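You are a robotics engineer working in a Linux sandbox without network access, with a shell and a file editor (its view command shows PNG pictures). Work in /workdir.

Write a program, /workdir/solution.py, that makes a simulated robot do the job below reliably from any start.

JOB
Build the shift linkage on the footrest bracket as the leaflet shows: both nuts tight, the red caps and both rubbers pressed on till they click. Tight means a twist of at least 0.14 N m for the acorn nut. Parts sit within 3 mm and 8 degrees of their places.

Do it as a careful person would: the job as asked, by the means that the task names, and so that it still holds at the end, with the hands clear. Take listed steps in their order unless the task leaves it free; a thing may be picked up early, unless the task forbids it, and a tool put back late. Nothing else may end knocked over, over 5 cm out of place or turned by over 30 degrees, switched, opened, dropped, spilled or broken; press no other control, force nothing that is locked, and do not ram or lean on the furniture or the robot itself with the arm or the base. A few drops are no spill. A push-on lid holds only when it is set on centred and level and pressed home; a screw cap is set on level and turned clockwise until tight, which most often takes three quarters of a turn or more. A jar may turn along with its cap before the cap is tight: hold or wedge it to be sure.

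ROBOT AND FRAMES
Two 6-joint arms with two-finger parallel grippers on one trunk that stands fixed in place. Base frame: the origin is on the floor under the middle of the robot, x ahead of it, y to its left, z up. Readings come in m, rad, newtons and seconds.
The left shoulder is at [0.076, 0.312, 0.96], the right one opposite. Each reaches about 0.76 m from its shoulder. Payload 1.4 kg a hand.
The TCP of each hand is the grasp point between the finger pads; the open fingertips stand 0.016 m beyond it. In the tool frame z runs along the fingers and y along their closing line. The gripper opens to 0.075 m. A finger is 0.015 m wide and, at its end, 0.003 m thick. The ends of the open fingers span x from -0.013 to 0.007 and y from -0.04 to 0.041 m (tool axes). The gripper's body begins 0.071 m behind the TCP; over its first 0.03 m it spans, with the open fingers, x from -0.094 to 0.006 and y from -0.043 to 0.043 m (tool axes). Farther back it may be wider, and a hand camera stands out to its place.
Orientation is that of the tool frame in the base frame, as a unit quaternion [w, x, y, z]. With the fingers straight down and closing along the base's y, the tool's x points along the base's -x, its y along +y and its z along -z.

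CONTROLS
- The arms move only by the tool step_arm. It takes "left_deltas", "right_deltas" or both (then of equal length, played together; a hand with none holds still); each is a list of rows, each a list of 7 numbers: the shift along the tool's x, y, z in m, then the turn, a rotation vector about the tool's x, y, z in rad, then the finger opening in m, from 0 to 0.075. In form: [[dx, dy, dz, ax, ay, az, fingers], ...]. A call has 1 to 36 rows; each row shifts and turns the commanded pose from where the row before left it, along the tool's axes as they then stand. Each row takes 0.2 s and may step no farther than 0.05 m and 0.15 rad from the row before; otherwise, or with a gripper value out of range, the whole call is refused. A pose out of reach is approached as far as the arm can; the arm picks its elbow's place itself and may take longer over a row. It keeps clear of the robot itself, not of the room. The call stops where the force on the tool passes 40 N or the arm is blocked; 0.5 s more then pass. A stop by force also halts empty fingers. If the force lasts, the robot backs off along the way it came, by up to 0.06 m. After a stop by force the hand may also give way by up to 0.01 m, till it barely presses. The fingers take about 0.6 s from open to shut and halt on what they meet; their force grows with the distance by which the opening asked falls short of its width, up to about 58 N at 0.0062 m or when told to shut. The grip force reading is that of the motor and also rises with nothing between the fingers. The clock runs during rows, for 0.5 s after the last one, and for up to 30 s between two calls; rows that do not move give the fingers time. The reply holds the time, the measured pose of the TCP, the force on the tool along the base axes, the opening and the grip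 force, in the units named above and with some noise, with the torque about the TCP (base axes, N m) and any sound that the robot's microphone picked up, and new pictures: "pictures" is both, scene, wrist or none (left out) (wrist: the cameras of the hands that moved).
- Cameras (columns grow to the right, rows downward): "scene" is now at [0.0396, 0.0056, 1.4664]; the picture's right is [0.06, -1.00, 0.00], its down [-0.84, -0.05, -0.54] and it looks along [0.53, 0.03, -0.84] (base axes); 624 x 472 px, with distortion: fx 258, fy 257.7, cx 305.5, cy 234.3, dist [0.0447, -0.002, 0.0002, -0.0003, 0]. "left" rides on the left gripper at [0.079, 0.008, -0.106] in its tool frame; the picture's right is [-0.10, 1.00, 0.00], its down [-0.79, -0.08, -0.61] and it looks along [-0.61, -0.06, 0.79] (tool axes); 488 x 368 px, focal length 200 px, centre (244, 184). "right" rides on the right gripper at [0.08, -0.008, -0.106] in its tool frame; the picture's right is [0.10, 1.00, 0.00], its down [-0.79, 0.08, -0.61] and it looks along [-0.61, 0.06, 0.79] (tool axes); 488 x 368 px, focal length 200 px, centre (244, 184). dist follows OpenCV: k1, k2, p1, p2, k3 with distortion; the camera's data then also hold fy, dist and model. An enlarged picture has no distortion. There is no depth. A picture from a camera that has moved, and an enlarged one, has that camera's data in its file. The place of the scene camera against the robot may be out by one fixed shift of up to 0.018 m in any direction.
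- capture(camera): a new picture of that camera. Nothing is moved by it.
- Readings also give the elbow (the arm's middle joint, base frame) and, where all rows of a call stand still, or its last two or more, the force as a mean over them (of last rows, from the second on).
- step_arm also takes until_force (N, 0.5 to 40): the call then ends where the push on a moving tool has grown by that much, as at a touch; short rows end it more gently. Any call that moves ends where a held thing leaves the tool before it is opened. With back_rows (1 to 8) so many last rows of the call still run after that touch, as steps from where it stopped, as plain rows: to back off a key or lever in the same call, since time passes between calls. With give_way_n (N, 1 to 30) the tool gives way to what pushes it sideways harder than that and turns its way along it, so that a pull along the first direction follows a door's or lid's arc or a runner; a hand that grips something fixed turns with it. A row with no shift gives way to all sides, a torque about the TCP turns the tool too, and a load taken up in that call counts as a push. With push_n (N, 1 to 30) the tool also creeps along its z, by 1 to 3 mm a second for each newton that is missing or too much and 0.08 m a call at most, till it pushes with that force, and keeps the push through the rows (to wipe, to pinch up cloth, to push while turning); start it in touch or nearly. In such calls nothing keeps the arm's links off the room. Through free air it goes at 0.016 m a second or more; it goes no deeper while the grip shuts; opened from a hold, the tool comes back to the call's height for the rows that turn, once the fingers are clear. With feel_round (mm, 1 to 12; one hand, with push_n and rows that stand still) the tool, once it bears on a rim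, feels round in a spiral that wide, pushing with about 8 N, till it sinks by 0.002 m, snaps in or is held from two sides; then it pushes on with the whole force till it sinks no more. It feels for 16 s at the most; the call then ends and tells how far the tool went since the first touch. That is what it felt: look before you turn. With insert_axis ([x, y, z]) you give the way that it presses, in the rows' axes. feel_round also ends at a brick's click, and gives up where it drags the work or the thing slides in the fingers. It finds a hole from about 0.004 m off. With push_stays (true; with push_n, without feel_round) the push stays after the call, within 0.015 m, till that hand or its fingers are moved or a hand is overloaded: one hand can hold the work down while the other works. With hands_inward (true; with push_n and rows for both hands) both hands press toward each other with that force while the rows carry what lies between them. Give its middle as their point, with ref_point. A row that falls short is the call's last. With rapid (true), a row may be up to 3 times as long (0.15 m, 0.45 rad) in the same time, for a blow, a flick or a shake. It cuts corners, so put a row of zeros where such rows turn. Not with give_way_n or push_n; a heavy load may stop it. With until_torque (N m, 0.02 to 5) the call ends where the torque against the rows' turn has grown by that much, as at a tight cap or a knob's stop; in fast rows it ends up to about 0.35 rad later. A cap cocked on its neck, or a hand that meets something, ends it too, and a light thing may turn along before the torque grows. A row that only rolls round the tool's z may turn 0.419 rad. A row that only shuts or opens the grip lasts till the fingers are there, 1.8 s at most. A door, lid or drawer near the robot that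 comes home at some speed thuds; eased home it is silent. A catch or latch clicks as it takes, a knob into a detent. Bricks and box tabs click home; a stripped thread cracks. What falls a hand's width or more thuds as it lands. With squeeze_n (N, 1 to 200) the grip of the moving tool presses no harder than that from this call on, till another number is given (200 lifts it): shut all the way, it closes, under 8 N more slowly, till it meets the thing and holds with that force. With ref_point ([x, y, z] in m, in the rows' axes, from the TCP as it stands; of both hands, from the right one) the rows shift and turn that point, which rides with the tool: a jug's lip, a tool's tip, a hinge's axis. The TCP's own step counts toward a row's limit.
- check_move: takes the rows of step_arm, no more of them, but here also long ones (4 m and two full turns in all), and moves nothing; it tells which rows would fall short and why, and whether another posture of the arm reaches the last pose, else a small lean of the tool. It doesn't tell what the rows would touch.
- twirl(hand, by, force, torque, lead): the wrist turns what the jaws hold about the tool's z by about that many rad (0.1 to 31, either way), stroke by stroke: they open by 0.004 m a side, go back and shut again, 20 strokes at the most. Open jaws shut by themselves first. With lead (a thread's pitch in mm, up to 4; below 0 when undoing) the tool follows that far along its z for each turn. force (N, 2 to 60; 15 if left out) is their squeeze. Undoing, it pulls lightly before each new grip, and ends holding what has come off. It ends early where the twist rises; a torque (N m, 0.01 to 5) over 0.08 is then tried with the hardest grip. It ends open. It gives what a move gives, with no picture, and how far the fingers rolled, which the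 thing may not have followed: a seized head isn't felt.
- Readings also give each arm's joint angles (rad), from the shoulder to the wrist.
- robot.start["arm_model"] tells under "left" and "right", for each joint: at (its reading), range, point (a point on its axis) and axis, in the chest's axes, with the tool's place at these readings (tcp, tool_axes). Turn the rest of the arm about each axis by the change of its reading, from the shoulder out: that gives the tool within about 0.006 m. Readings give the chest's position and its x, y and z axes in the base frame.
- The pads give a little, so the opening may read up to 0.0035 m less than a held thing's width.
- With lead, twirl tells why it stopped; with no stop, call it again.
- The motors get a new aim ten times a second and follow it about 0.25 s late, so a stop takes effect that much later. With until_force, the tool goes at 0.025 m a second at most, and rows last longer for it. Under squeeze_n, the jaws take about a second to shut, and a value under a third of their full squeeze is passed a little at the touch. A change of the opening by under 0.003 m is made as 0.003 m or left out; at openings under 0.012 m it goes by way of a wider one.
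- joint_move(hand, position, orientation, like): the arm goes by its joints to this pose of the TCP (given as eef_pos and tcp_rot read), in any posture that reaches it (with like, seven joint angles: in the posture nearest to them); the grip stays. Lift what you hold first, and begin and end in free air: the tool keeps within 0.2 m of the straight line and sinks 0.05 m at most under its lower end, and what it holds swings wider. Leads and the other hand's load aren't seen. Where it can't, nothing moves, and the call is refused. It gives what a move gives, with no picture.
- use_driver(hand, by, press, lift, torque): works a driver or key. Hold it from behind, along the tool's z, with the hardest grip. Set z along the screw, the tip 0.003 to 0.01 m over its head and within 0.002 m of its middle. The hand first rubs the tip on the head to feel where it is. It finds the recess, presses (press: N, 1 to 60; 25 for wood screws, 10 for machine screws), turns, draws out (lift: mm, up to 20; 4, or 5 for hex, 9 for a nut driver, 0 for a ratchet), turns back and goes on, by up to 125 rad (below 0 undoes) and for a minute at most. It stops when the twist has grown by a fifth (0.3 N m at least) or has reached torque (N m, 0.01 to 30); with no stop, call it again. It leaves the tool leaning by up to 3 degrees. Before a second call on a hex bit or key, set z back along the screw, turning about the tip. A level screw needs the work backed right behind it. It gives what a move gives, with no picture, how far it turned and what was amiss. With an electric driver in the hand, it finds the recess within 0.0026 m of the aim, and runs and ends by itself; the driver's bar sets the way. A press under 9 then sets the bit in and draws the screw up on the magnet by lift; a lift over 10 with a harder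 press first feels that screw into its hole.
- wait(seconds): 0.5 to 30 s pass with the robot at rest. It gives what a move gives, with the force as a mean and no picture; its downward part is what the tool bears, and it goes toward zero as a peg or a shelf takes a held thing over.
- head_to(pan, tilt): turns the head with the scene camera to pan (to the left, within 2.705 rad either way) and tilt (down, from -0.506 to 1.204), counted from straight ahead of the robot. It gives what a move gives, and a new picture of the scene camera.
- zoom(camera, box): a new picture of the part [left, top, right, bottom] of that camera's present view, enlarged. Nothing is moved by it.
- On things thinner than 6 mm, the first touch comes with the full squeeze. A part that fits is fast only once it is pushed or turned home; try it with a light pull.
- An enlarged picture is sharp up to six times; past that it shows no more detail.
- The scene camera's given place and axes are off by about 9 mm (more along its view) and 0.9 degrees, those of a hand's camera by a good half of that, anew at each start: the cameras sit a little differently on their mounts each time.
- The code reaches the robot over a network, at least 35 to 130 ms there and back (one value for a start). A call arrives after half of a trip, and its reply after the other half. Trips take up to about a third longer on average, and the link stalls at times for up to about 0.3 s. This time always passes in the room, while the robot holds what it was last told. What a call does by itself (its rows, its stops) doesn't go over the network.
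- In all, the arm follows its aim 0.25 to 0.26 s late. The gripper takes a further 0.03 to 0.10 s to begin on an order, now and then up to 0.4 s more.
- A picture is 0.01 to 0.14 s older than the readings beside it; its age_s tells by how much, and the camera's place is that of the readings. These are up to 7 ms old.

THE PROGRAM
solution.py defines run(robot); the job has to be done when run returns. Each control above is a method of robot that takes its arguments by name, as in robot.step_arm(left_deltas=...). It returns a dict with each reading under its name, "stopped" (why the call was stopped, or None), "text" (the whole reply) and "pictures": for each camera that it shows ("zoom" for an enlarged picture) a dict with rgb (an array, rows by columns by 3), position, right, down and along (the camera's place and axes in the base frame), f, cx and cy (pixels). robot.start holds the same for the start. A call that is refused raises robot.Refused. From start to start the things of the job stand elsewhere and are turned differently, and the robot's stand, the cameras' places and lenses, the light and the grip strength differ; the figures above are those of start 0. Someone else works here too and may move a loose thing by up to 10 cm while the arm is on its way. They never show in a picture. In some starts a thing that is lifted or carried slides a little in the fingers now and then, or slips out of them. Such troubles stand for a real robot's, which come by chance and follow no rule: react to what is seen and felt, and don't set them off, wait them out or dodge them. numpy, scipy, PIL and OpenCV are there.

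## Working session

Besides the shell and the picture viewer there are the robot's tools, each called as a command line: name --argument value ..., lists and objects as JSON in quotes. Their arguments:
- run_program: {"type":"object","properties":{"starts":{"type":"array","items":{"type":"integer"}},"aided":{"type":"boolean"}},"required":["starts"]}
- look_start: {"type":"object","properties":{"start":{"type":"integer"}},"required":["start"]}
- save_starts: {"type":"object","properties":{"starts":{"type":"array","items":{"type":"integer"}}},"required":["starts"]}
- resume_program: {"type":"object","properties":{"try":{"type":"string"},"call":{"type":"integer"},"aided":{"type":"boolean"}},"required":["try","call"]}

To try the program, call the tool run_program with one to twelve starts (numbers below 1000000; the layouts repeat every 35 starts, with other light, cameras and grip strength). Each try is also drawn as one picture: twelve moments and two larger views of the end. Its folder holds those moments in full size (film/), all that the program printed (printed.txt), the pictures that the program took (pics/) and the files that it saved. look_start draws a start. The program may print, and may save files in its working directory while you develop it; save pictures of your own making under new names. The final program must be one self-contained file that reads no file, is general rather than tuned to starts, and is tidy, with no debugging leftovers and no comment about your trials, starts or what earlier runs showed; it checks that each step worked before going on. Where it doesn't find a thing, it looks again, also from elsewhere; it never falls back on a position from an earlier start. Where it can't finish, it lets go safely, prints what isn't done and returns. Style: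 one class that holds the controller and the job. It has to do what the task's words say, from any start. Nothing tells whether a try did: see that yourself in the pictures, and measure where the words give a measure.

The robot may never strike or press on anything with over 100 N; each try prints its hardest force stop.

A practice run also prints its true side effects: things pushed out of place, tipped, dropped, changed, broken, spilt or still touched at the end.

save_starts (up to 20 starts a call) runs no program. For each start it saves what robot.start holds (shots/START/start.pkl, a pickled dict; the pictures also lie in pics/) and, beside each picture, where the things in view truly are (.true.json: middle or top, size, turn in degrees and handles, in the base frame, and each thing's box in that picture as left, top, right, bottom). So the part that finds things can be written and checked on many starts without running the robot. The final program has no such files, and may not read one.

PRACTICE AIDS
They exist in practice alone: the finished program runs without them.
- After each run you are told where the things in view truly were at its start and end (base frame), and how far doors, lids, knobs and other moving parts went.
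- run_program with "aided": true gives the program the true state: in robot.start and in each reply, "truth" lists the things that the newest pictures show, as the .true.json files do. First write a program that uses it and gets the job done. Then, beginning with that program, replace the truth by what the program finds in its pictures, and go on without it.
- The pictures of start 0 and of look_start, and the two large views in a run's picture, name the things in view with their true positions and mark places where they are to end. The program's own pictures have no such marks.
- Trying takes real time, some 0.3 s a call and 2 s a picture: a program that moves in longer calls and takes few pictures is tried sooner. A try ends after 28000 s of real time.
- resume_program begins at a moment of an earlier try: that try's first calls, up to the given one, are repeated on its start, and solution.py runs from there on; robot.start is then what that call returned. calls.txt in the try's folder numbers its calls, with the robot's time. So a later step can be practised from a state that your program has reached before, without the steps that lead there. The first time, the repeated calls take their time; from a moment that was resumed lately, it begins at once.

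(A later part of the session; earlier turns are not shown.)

View /workdir/tmp/a.png

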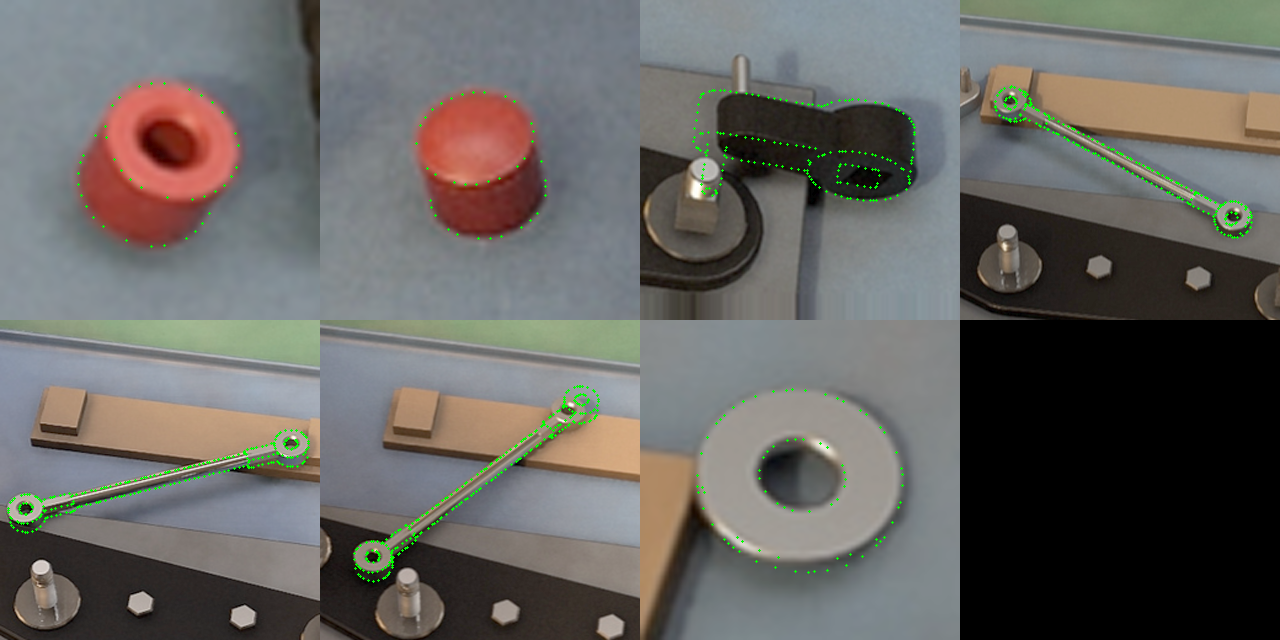

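```bash
cd /workdir; ls; wc -l src/*; cat src/a_*.py src/b_*.py src/c_*.py
```

```text
__pycache__
dev
mont.py
pics
runs
shots
solution.py
src
start0
tmp
   153 src/a_geom.py
   114 src/b_shape.py
   276 src/c_parts.py
   152 src/d_vision.py
   316 src/e_find.py
    81 src/f_arm.py
   231 src/g_plan.py
    46 src/h_steps.py
   699 src/i_ctrl.py
  2068 total
"""Builds the shift linkage on the footrest bracket with two arms and three cameras.

Lengths are in mm and angles in rad. Poses are 4 x 4 matrices in the work frame, which has its
origin on the tray floor under the middle of the bracket, y along the bracket and z up.
"""
import re
from functools import partial
from itertools import product
from types import SimpleNamespace as Record

import cv2
import numpy as np
from scipy.spatial.transform import Rotation

DEG = np.pi / 180
EX, EY, EZ = np.eye(3)
EYE = np.eye(4)
HANDS = ("left", "right")


# ---------------------------------------------------------------- rigid motions

def unit(v):
    return v / np.maximum(np.linalg.norm(v, axis=-1, keepdims=True), 1e-12)


def rot(vector):
    vector = np.array(vector, float)
    return Rotation.from_rotvec(vector.reshape(-1, 3)).as_matrix().reshape(*vector.shape, 3)


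def rotvec(R):
    return Rotation.from_matrix(np.array(R).reshape(-1, 3, 3)).as_rotvec().reshape(R.shape[:-1])


def pose(p=(0, 0, 0), R=np.eye(3)):
    p = np.asarray(p, float)
    T = np.zeros((*np.broadcast_shapes(p.shape[:-1], R.shape[:-2]), 4, 4))
    T[..., :3, :3], T[..., :3, 3], T[..., 3, 3] = R, p, 1
    return T


def turn(axis, angle):
    return pose(R=rot(np.multiply.outer(angle, axis)))


def inv(T):
    R = np.swapaxes(T[..., :3, :3], -1, -2)
    return pose(-(R @ T[..., :3, 3:])[..., 0], R)


def apply(T, points):
    points = np.asarray(points, float)
    shift = T[..., :3, 3] if points.ndim == 1 else T[..., None, :3, 3]
    return points @ np.swapaxes(T[..., :3, :3], -1, -2) + shift


def nudged(T, step):
    """T shifted, and turned about its own origin, by a step along the outer axes."""
    return pose(T[..., :3, 3] + step[..., :3], rot(step[..., 3:]) @ T[..., :3, :3])


def gap(A, B):
    """The step that nudges A into B."""
    R = B[..., :3, :3] @ np.swapaxes(A[..., :3, :3], -1, -2)
    return np.concatenate([B[..., :3, 3] - A[..., :3, 3], rotvec(R)], -1)


def raised(T, height):
    return pose(np.multiply.outer(height, EZ)) @ T


def wrap(angle, period=2 * np.pi):
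    return (angle + period / 2) % period - period / 2


def angle_about(axis, a, b):
    def dot(u, v):
        return (u * v).sum(-1)
    return np.arctan2(dot(np.cross(a, b), axis), dot(a, b) - dot(a, axis) * dot(b, axis))


def heading(T):
    return np.arctan2(T[..., 1, 0], T[..., 0, 0])


def downward(yaw, lean=0.0):
    """Fingers down with the camera on the side opposite yaw; they lean toward yaw by lean."""
    return turn(EZ, yaw) @ turn(EY, np.pi - np.asarray(lean))


# ---------------------------------------------------------------- arm kinematics

def make_chain(model, chest):
    used = [0, 1, 3, 4, 5, 6]
    points = (np.array(model["point"])[used] + chest) * 1000
    axes = unit(np.array(model["axis"])[used])
    axes[2] = axes[3] = axes[1]
    tool = pose((np.array(model["tcp"]) + chest) * 1000,
                Rotation.from_matrix(np.transpose(model["tool_axes"])).as_matrix())
    wrist = points[5] + axes[5] * ((points[4] - points[5]) @ axes[5])
    return Record(at=np.array(model["at"])[used], limits=np.array(model["range"])[used],
                  points=points, axes=axes, tool=tool, wrist=wrist)


def forward(chain, q):
    """Tool poses and Jacobians for joint angles."""
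    T, axes, points = EYE, [], []
    for axis, point, angle in zip(chain.axes, chain.points, np.moveaxis(q - chain.at, -1, 0)):
        T = T @ pose(point) @ turn(axis, angle) @ pose(-point)
        axes.append(T[..., :3, :3] @ axis)
        points.append(apply(T, point))
    T = T @ chain.tool
    columns = [np.concatenate([np.cross(a, T[..., :3, 3] - p), a], -1) for a, p in zip(axes, points)]
    return T, np.stack(columns, -1)


def backward(chain, T):
    """Joint angles for tool poses; the elbow's is NaN where the arm is too short."""
    p, a = chain.points, chain.axes
    out = unit(np.cross(a[1], EZ))
    out *= np.sign(out @ (chain.wrist - p[0]))
    up = np.cross(a[1], out)

    def flat(v):
        return v @ out + 1j * (v @ up)

    M = T @ inv(chain.tool)
    swing = angle_about(a[0], out, apply(M, chain.wrist) - p[0])
    M = pose(p[0]) @ turn(a[0], -swing) @ pose(-p[0]) @ M
    roll_axis = M[..., :3, :3] @ a[5]
    bend_axis = unit(np.cross(a[1], roll_axis)) * np.sign(np.cross(a[1], a[5]) @ a[4])
    pitch = np.angle(flat(bend_axis) / flat(a[4]))
    reach = flat(apply(M, chain.wrist) - p[1]) - flat(chain.wrist - p[3]) * np.exp(1j * pitch)
    upper, fore = flat(p[2] - p[1]), flat(p[3] - p[2])
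    with np.errstate(invalid="ignore"):
        fold = np.arccos((abs(reach) ** 2 - abs(upper) ** 2 - abs(fore) ** 2) / (2 * abs(upper * fore)))
    elbow = fold * np.sign(np.angle(fore / upper)) - np.angle(fore / upper)
    shoulder = np.angle(reach) - np.angle(upper + fore * np.exp(1j * elbow))
    R = rot(np.multiply.outer(pitch, a[1]))
    bend = angle_about(bend_axis, R @ a[5], roll_axis)
    roll = angle_about(roll_axis, bend_axis, M[..., :3, :3] @ a[4])
    q = chain.at + np.stack([swing, shoulder, elbow, pitch - shoulder - elbow, bend, roll], -1)
    middle = chain.limits.mean(1)
    return middle + wrap(q - middle)


def joint_room(chain, q):
    """How far the nearest joint is from its limit."""
    room = np.minimum(q - chain.limits[:, 0], chain.limits[:, 1] - q)
    return np.nan_to_num(room, nan=-1.0).min(-1)


# ---------------------------------------------------------------- shapes

def circle(radius, at=(0, 0), corners=32, span=(0, 360)):
    angles = np.linspace(*span, corners, endpoint=span != (0, 360)) * DEG
    return np.c_[np.cos(angles), np.sin(angles)] * radius + at


def rectangle(length, width, at=(0, 0), radius=0):
    corners = np.array([[1, 1], [-1, 1], [-1, -1], [1, -1]]) * [length / 2 - radius, width / 2 - radius]
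    if not radius:
        return corners + at
    return np.vstack([circle(radius, c + at, 6, (90 * k, 90 * k + 90)) for k, c in enumerate(corners)])


def solid(outline, low, high, top=None, at=EYE, rims="lh", bore=False, sides=True):
    """A convex outline drawn up from low to high. rims names the ends that show as edges."""
    count = len(outline)
    A = np.c_[outline, np.full(count, low)]
    B = np.c_[outline if top is None else top, np.full(count, high)]
    A2, B2, up = np.roll(A, -1, 0), np.roll(B, -1, 0), np.tile(EZ, (count, 1))
    normals = unit(np.cross(A2 - A + B2 - B, B - A))
    before = np.roll(normals, 1, 0)
    edges = [np.zeros((0, 13))]
    if "l" in rims:
        edges.append(np.c_[A, A2, -up if bore else normals, -up, np.zeros(count)])
    if "h" in rims:
        edges.append(np.c_[B, B2, up if bore else normals, up, np.zeros(count)])
    if sides and not bore:
        edges.append(np.c_[A, B, normals, before, (normals * before).sum(1) > 0.85])
    edges, R = np.vstack(edges), at[:3, :3]
    faces = np.vstack([normals, -EZ, EZ]) @ R.T
    corners = apply(at, np.vstack([A, B]))
    middle = corners.mean(0)
    return Record(
        edges=np.c_[apply(at, edges[:, :3]), apply(at, edges[:, 3:6]),
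                    edges[:, 6:9] @ R.T, edges[:, 9:12] @ R.T, edges[:, 12]],
        faces=faces, offsets=(faces * apply(at, np.vstack([A, A[0], B[0]]))).sum(1), bore=bore,
        corners=corners, middle=middle, radius=np.linalg.norm(corners - middle, axis=1).max())


def cylinder(radius, low, high, centre=(0, 0), top=None, corners=32, **options):
    top = None if top is None else circle(top, centre, corners)
    return solid(circle(radius, centre, corners), low, high, top, **options)


def dome(radius, low, high, centre=(0, 0), tiers=5):
    """Half an ellipsoid; the seams between its tiers show only where they lie on its outline."""
    angles = np.linspace(0, 1.45, tiers + 1)
    radii, levels = radius * np.cos(angles), low + (high - low) * np.sin(angles)
    solids = [cylinder(radii[k], *levels[k:k + 2], centre, radii[k + 1], 24, rims="h") for k in range(tiers)]
    for lower, upper in zip(solids, solids[1:] + solids[-1:]):
        lower.edges[:24, 9:12], lower.edges[:24, 12] = upper.faces[:24], 1
    return solids


def stud(radius, low, high, centre, chamfer, top=None):
    return [cylinder(radius, low, high - chamfer, centre, corners=20, rims=""),
            cylinder(radius, high - chamfer, high, centre, top or radius - chamfer, 20, rims="h")]


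def bar(length, half_width, height, direction):
    outline = np.vstack([[12, -half_width], circle(half_width, (length, 0), 9, (-90, 90)), [12, half_width]])
    return solid(outline, 0, height, at=turn(EZ, direction))


def make_shape(solids, like=None):
    """Solids together with points along their edges."""
    edges = np.vstack([s.edges for s in solids])
    owner = np.concatenate([np.full(len(s.edges), k) for k, s in enumerate(solids)])
    counts = np.maximum(1, np.linalg.norm(edges[:, 3:6] - edges[:, :3], axis=1).round()).astype(int)
    index = np.repeat(np.arange(len(edges)), counts)
    share = np.concatenate([(np.arange(n) + 0.5) / n for n in counts])
    if like is not None:
        index, share = like.index, like.share
    edges, owner = edges[index], owner[index]
    points = edges[:, :3] + (edges[:, 3:6] - edges[:, :3]) * share[:, None]
    keep = np.ones(len(points), bool)
    for k, s in enumerate(solids):
        if not s.bore and like is None:
            depth = points @ s.faces.T - s.offsets
            buried = (depth < 0.05).all(1) & ((depth > -0.3).sum(1) <= 1)
            keep &= ~(buried & (owner != k) & ~np.array([o.bore for o in solids])[owner])
    edges = edges[keep]
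    return Record(solids=[s for s in solids if not s.bore], points=points[keep], index=index[keep], share=share[keep],
                  along=unit(edges[:, 3:6] - edges[:, :3]), normals=(edges[:, 6:9], edges[:, 9:12]),
                  smooth=edges[:, 12] > 0)


def squashed(shape, direction, factor):
    stretch = np.eye(3) + (factor - 1) * np.outer(direction, direction)
    back = np.linalg.inv(stretch)
    solids = [Record(**{**vars(s), "faces": s.faces @ back}) for s in shape.solids]
    return Record(**{**vars(shape), "solids": solids, "points": shape.points @ stretch,
                     "normals": [normals @ back for normals in shape.normals]})


def hidden(shape, eye, points, slack=0.15):
    """Which points the shape covers, seen from eye; a negative slack widens the shape."""
    rays = points - eye
    lengths = (rays * rays).sum(1)
    covered = np.zeros(len(points), bool)
    for s in shape.solids:
        share = np.clip(rays @ (s.middle - eye) / lengths, 0, 1)
        miss = eye + share[:, None] * rays - s.middle
        near = np.flatnonzero(((miss * miss).sum(1) < (s.radius + 2) ** 2) & ~covered)
        if len(near):
            speed = rays[near] @ s.faces.T
            with np.errstate(all="ignore"):
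                meet = (s.offsets - slack - s.faces @ eye) / speed
            enter = np.maximum(np.where(speed < 0, meet, 0).max(1), 0)
            covered[near] = enter < np.minimum(np.where(speed >= 0, meet, 1).min(1), 1)
    return covered


# ---------------------------------------------------------------- the station, the parts, the hand

PIVOT, SHAFT, POST = (-5, 40), (-5, -100), (20, 100)
CRANK = 45
TOE = (75, -30)
TRAY = (-125, 175, -330, 330)
MAT_LEVEL = -4
PERCHES = {"rod": (120, -10, 16), "washer": (-75, 255, 14)}


def casting_outline(inset):
    return np.vstack([circle(21.31 - inset, SHAFT, 10, (181, 354)), circle(23.27 - inset, POST, 10, (-6, 148)),
                      [inset - 28.56, 44.49]])


def fixture_solids():
    return [
        solid(rectangle(109.41, 269.42), 1.57, 14),
        solid(casting_outline(0), 14, 21.52),
        solid(casting_outline(0), 21.52, 23.90, casting_outline(1.8), rims="", sides=False),
        *[cylinder(16.18, 23.90, 26, centre) for centre in (PIVOT, SHAFT, POST)],
        *[cylinder(7.02, 23.90, 27.06, (0, y), corners=6, rims="h", sides=False) for y in (-5, -55)],
        *stud(5.05, 26, 55.77, PIVOT, 0.98),
        solid(rectangle(12.12, 12.12, SHAFT), 26, 42.67, rims="h"),
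        *stud(5.05, 42.67, 55.77, SHAFT, 0.98),
        *stud(8.85, 26, 106.57, POST, 4, top=6.25),
        solid(rectangle(35.03, 169.97, (120, -10)), 1.57, 8),
        *[solid(rectangle(25.78, 19.76, (120, y)), 8, 16.05, rims="h") for y in (60, -80)],
        solid(rectangle(39.91, 39.91, (-75, 255)), 1.57, 8),
        solid(rectangle(28, 16, (-75, 255)), 8, 14, rims="", sides=False)]


def rim_solids():
    solids = []
    for out, half, yaw in ((147.15, 310, 0), (147.15, 310, 180), (327.17, 130, 90), (327.17, 130, 270)):
        side = pose([25, 0, 5.02]) @ turn(EZ, yaw * DEG) @ pose([out, 0, 0])
        solids += [cylinder(2.33, -half, half, corners=12, rims="", at=side @ turn(EX, np.pi / 2)),
                   solid(rectangle(1.6, 2 * half), -9, 0, at=side, rims="", sides=False)]
    return solids


def bushing_solids():
    return [cylinder(14, 0, 3.8), cylinder(8.95, 3.8, 15.8), cylinder(5.35, 0, 15.8, bore=True)]


def lever_solids():
    return [cylinder(17.9, 0, 11.9), cylinder(9.3, 0, 11.9, bore=True),
            bar(CRANK, 7.5, 11.5, np.pi), bar(np.hypot(*TOE), 7.5, 11.5, np.arctan2(*TOE[::-1])),
            *stud(3, 11.5, 27.7, (-CRANK, 0), 0.6), *stud(4.95, 11.5, 47.6, TOE, 2.5, top=3.4)]


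def washer_solids():
    return [cylinder(13.9, 0, 2.9), cylinder(5.9, 0, 2.9, bore=True)]


def arm_solids():
    return [cylinder(15.95, 0, 18.5), solid(rectangle(12.5, 12.5), 0, 18.5, bore=True),
            bar(CRANK, 7.8, 15.5, np.pi), *stud(2.9, 15.5, 32.6, (-CRANK, 0), 0.6)]


def nut_solids():
    return [cylinder(10.95, 0, 10.6, corners=6), cylinder(10.95, 10.6, 10.8, top=10.3, corners=6, rims="h", sides=False),
            *dome(9.15, 10.8, 18.9), cylinder(5.2, 0, 10, rims="l", bore=True)]


def rod_solids():
    ends = [(0, 70), (0, -70)]
    return [*[cylinder(8.9, 0, 8, end) for end in ends], *[cylinder(3.4, 0, 8, end, bore=True) for end in ends],
            *[solid(rectangle(7.0, 16, (0, y)), 0.9, 7.1) for y in (54, -54)],
            cylinder(3.2, -46, 46, corners=16, at=pose([0, 0, 4]) @ turn(EX, np.pi / 2), rims="")]


def cap_solids():
    return [cylinder(7.5, 0, 11.7), cylinder(7.5, 11.7, 14, top=1, rims=""), cylinder(3.2, 0, 9, rims="l", bore=True)]


def rubber_solids(radius, core, bore, chamfer, ribs, neck, lip, length, crown):
    return [*[cylinder(radius, low, high, corners=24) for low, high in ribs],
            cylinder(chamfer, 0, ribs[0][0], top=radius, corners=24, rims="l"),
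            cylinder(core, 1, neck, corners=24, rims=""), cylinder(bore, 0, 10, corners=24, rims="l", bore=True),
            cylinder(core, neck, lip, top=radius, corners=24, rims="h"),
            cylinder(radius, lip, length, top=crown, corners=24, rims="h")]


def peg_rubber_solids():
    ribs = [(1.7, 6.5)] + [(3.05 + 8.66 * k, 6.5 + 8.66 * k) for k in range(1, 9)]
    return rubber_solids(16.95, 15.65, 10.4, 16.1, ribs, 80, 85.2, 87.3, 13.9)


def toe_rubber_solids():
    ribs = [(1.35 + 7.75 * k, 4.5 + 7.75 * k) for k in range(5)]
    return rubber_solids(11, 9.75, 6.4, 10, ribs, 39.4, 41.1, 43.1, 8.1)


FINGER_LAYERS = [  # z, then the back in x and the inner and outer face in y; the front is at x = 6
    (16, -4.74, 0, 2.37), (14, -6.67, 0, 3.05), (4, -16.16, 0, 4.84), (-8, -26.8, 0.63, 6.91),
    (-14, -32.2, 1.02, 8.7), (-22, -39.6, 1.52, 12.11), (-34, -50.12, 2.24, 17.15), (-44, -60.28, 2.86, 21.34)]


def finger_solids(side, opening=0):
    outlines = [np.array([[6, outer], [back, outer], [back, inner], [6, inner]])[::side] * [1, side]
                + [0, side * opening / 2] for _, back, inner, outer in FINGER_LAYERS]
    return [solid(outlines[k + 1], FINGER_LAYERS[k + 1][0], FINGER_LAYERS[k][0], outlines[k], rims="" if k else "h")
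            for k in range(len(outlines) - 1)]


FIXTURES = make_shape(fixture_solids())
STATION = make_shape(fixture_solids() + rim_solids())
FINGERS = {side: make_shape(finger_solids(side)) for side in (1, -1)}
PALM = make_shape([solid(rectangle(100, 130, (-44, 0)), -200, -44)])


def hand_screens(opening):
    return [(FINGERS[side], pose([0, side * opening / 2, 0]), -0.7) for side in (1, -1)] + [(PALM, EYE, -0.7)]


def box_points(low, high, spacing):
    axes = [np.linspace(a, b, int(np.ceil((b - a) / spacing)) + 1) for a, b in zip(low, high)]
    points = np.array(list(product(*axes)))
    return points[(np.isclose(points, low) | np.isclose(points, high)).any(1)]


BODY_POINTS = np.vstack([box_points((-100, -55, -100), (8, 55, -53), 24),
                         box_points((-80, -38, -240), (-8, 38, -120), 40),
                         apply(pose([79.5, 0, -106]) @ turn(EY, -0.66), box_points((-60, -21, -14), (13, 21, 13), 22))])


def finger_points():
    layers, points = np.array(FINGER_LAYERS)[::-1], []
    for z in (16, 11, 5, -2, -10, -19, -28, -37, -45):
        back, inner, outer = (np.interp(z, layers[:, 0], layers[:, k]) for k in (1, 2, 3))
        points += product(np.linspace(back, 6, int((6 - back) / (7 if z > -5 else 12)) + 2),
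                          np.outer([-1, 1], [inner + 0.01, outer]).ravel(), [z])
    return np.array(points)


HAND_POINTS = np.vstack([finger_points(), BODY_POINTS])
HAND_MARGINS = np.digitize(-HAND_POINTS[:, 2], [5, 40])


def hand_points(opening):
    outward = np.sign(HAND_POINTS[:, 1:2]) * (HAND_POINTS[:, 2:] > -50) * EY
    return HAND_POINTS + np.multiply.outer(opening, outward) / 2


LEANS = (-20, -10, 0, 10, 20, 30, 38, 45)


def rest(width, tips, yaws=(0,), spots=((0, 0),), leans=LEANS, lying=EYE, rolls=(EYE,), cost=0):
    """Grips that take a part from where it stands or lies on level ground.

    Of the fingertips' heights and their spots, the earlier ones are preferred.
    """
    grips, costs = [], []
    for (i, tip), (j, spot), yaw, lean, roll in product(enumerate(tips), enumerate(spots), yaws, leans, rolls):
        fingers = roll @ pose([*spot, tip + 0.8 * bool(lean)]) @ downward(yaw * DEG, lean * DEG)
        grips.append(inv(lying) @ fingers @ pose([-0.5 - 7 * np.sin(lean * DEG), 0, -16]))
        costs.append(cost + 0.5 * i + 0.3 * j + 2 * (1 + fingers[2, 2]))
    return Record(pose=lying, widths=np.full(len(grips), width), grips=np.array(grips), costs=np.array(costs))


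def on_side(axis_height, length):
    return pose([-length / 2, 0, axis_height]) @ turn(EY, np.pi / 2)


def both_ways(*yaws):
    return [yaw + half for yaw in yaws for half in (0, 180)]


ROUND = 24


def turns(count):
    return turn(EZ, np.arange(count) * 2 * np.pi / count)


def make_way(T, symmetry, fallen=False):
    """How a part rests: turned tells whether its heading matters, lying whether its ends can be mixed up."""
    lying = abs(T[2, 2]) < 0.5 and not fallen
    return Record(pose=T, fallen=fallen, lying=lying, turned=symmetry < ROUND or lying or fallen)


def with_grips(way, rests, shape):
    """Gives a way those grips of some rests in which the open hand does not touch the part."""
    grips, widths, costs = (np.concatenate([vars(each)[name] for each in rests]) for name in ("grips", "widths", "costs"))
    points = apply(grips, hand_points(widths + 10))
    free = np.all([(points @ s.faces.T - s.offsets > 2).any(-1)
                   | (np.linalg.norm(points - s.middle, axis=-1) > s.radius + 2) for s in shape.solids], (0, 2))
    way.grips, way.widths, way.costs = grips[free], widths[free], costs[free]
    return way


def make_kind(solids, symmetry, squeeze, *ways, soft=0, tumbles=(), handles=()):
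    """A kind of part, with a list of rests for each way in which it comes.

    soft is the diameter of one that gives in a grip. tumbles are the tilts and spins, in degrees, at which
    it may lie after a fall, and handles the middles and diameters of round places to take it by then.
    """
    shape = make_shape(solids)
    middle = pose(-shape.points.mean(0))
    fallen = [turn(EY, tilt * DEG) @ turn(EZ, spin * DEG) @ middle for tilt, spin in tumbles]
    return Record(shape=shape, symmetry=symmetry, squeeze=squeeze, soft=soft, handles=handles,
                  ways=[with_grips(make_way(rests[0].pose, symmetry), rests, shape) for rests in ways],
                  tumbles=[make_way(on_ground(shape, T), symmetry, True) for T in fallen])


def on_ground(shape, T):
    return raised(T, -apply(T, shape.points)[:, 2].min())


def fallen_way(kind, T):
    """The way of a part that lies askew at T, with grips across its handles besides the usual ones."""
    way = make_way(turn(EZ, -np.arctan2(T[1, 2], T[0, 2])) @ pose(R=T[:3, :3]), kind.symmetry, True)
    rests = [kind.ways[0]]
    for middle, width in kind.handles:
        x, y, z = apply(way.pose, middle)
        rests.append(rest(width, [z - 5.5, z - 3], both_ways(0), [(x, y)], lying=way.pose))
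    points = apply(way.pose, kind.shape.points)
    (x, y, z), length = (points.min(0) + points.max(0)) / 2, np.ptp(points[:, 0])
    if np.ptp(points[:, 1]) < 30:
        rests.append(rest(length, [z - 4], both_ways(90), [(x, y)], lying=way.pose, cost=1))
    return with_grips(way, rests, kind.shape)


ROD_ROLLS = pose([0, 0, 4]) @ turn(EY, np.arange(-40, 41, 10) * DEG) @ pose([0, 0, -4])
KINDS = {
    "bushing": make_kind(bushing_solids(), ROUND, 30, [rest(17.6, [8.5, 10.5, 6.5])],
                         tumbles=[(25, 0), (55, 0), (113, 0), (180, 0)], handles=[((0, 0, 10), 17.6), ((0, 0, 2), 27.7)]),
    "lever": make_kind(lever_solids(), 1, 45, [rest(35.7, [2.5, 5], both_ways(-40, -25, -10, 5, 20))],
                       tumbles=[(0, 0), (90, 104), (90, -61), (139, -87)],
                       handles=[((0, 0, 6), 35.7), ((*TOE, 30), 9.8), ((-CRANK, 0, 21), 5.9)]),
    "washer": make_kind(washer_solids(), ROUND, 25, [rest(27.6, [-1, 0.5], leans=(-10, 0, 10, 20))],
                        tumbles=[(20, 0), (40, 0), (65, 0)], handles=[((0, 0, 1.5), 27.6)]),
    "arm": make_kind(arm_solids(), 1, 45, [rest(31.7, [5, 9], both_ways(-40, -20, 0, 20, 40))],
                     tumbles=[(0, 0), (90, 101), (90, -101), (166, 0)], handles=[((0, 0, 9), 31.7), ((-CRANK, 0, 25), 5.7)]),
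    "nut": make_kind(nut_solids(), 6, 30, [rest(19, [3.5, 6])],
                     tumbles=[(90, 30)], handles=[((0, 0, 6), 21)]),
    "rod": make_kind(rod_solids(), 2, 45, [rest(6.2, [-2, 0.5], [-90], [(0, 0), (0, 18), (0, -18), (0, 34), (0, -34)],
                                                leans=(-10, 0, 10, 20, 30), rolls=ROD_ROLLS)],
                     tumbles=[(0, 0), (35, 0)]),
    "cap": make_kind(cap_solids(), ROUND, 12, [rest(14.9, [4, 6, 7.5])],
                     tumbles=[(90, 0), (170, 0)], handles=[((0, 0, 6.5), 14.9)]),
    "peg rubber": make_kind(peg_rubber_solids(), ROUND, 20,
                            [rest(33, [4, 9, 12], both_ways(0), [(12, 0), (24, 0), (0, 0)], (-30, *LEANS), on_side(16.3, 87))],
                            [rest(33, [58])], soft=33.9),
    "toe rubber": make_kind(toe_rubber_solids(), ROUND, 15,
                            [rest(21, [2, 5], both_ways(0), [(3, 0), (9, 0)], (-30, *LEANS), on_side(10.5, 43)),
                             rest(43, [2, 6, 9], both_ways(90), lying=on_side(10.5, 43), cost=1.5)],
                            [rest(21, [22])], soft=22),
}


def make_part(kind, T, way=None):
    """A part; score and merit tell how well the hand's and the head's camera last saw it there.

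    Its lead is the point that goes onto a stud.
    """
    return Record(kind=kind, shape=KINDS[kind].shape, pose=T, surveyed=T, way=way, lead=np.zeros(3), sight=EZ,
                  score=0.0, merit=0.0, trust=0.0, doubt=None, astray=None, fast=False)


def shape_in_grip(part, width):
    kind = KINDS[part.kind]
    return squashed(kind.shape, part.pose[1, :3], width / kind.soft) if width < kind.soft else kind.shape


def mouth(part, T):
    """Where the part's hole opens, in the tool frame that T leads to; of the rod's eyes, the one by the camera."""
    ends = [[0, 70, 4], [0, -70, 4]] if part.kind == "rod" else [[0, 0, 4]]
    return max(apply(T @ part.pose, ends), key=lambda point: point[0])


def ground_level(x, y):
    return 0 if TRAY[0] < x < TRAY[1] and TRAY[2] < y < TRAY[3] else MAT_LEVEL
```

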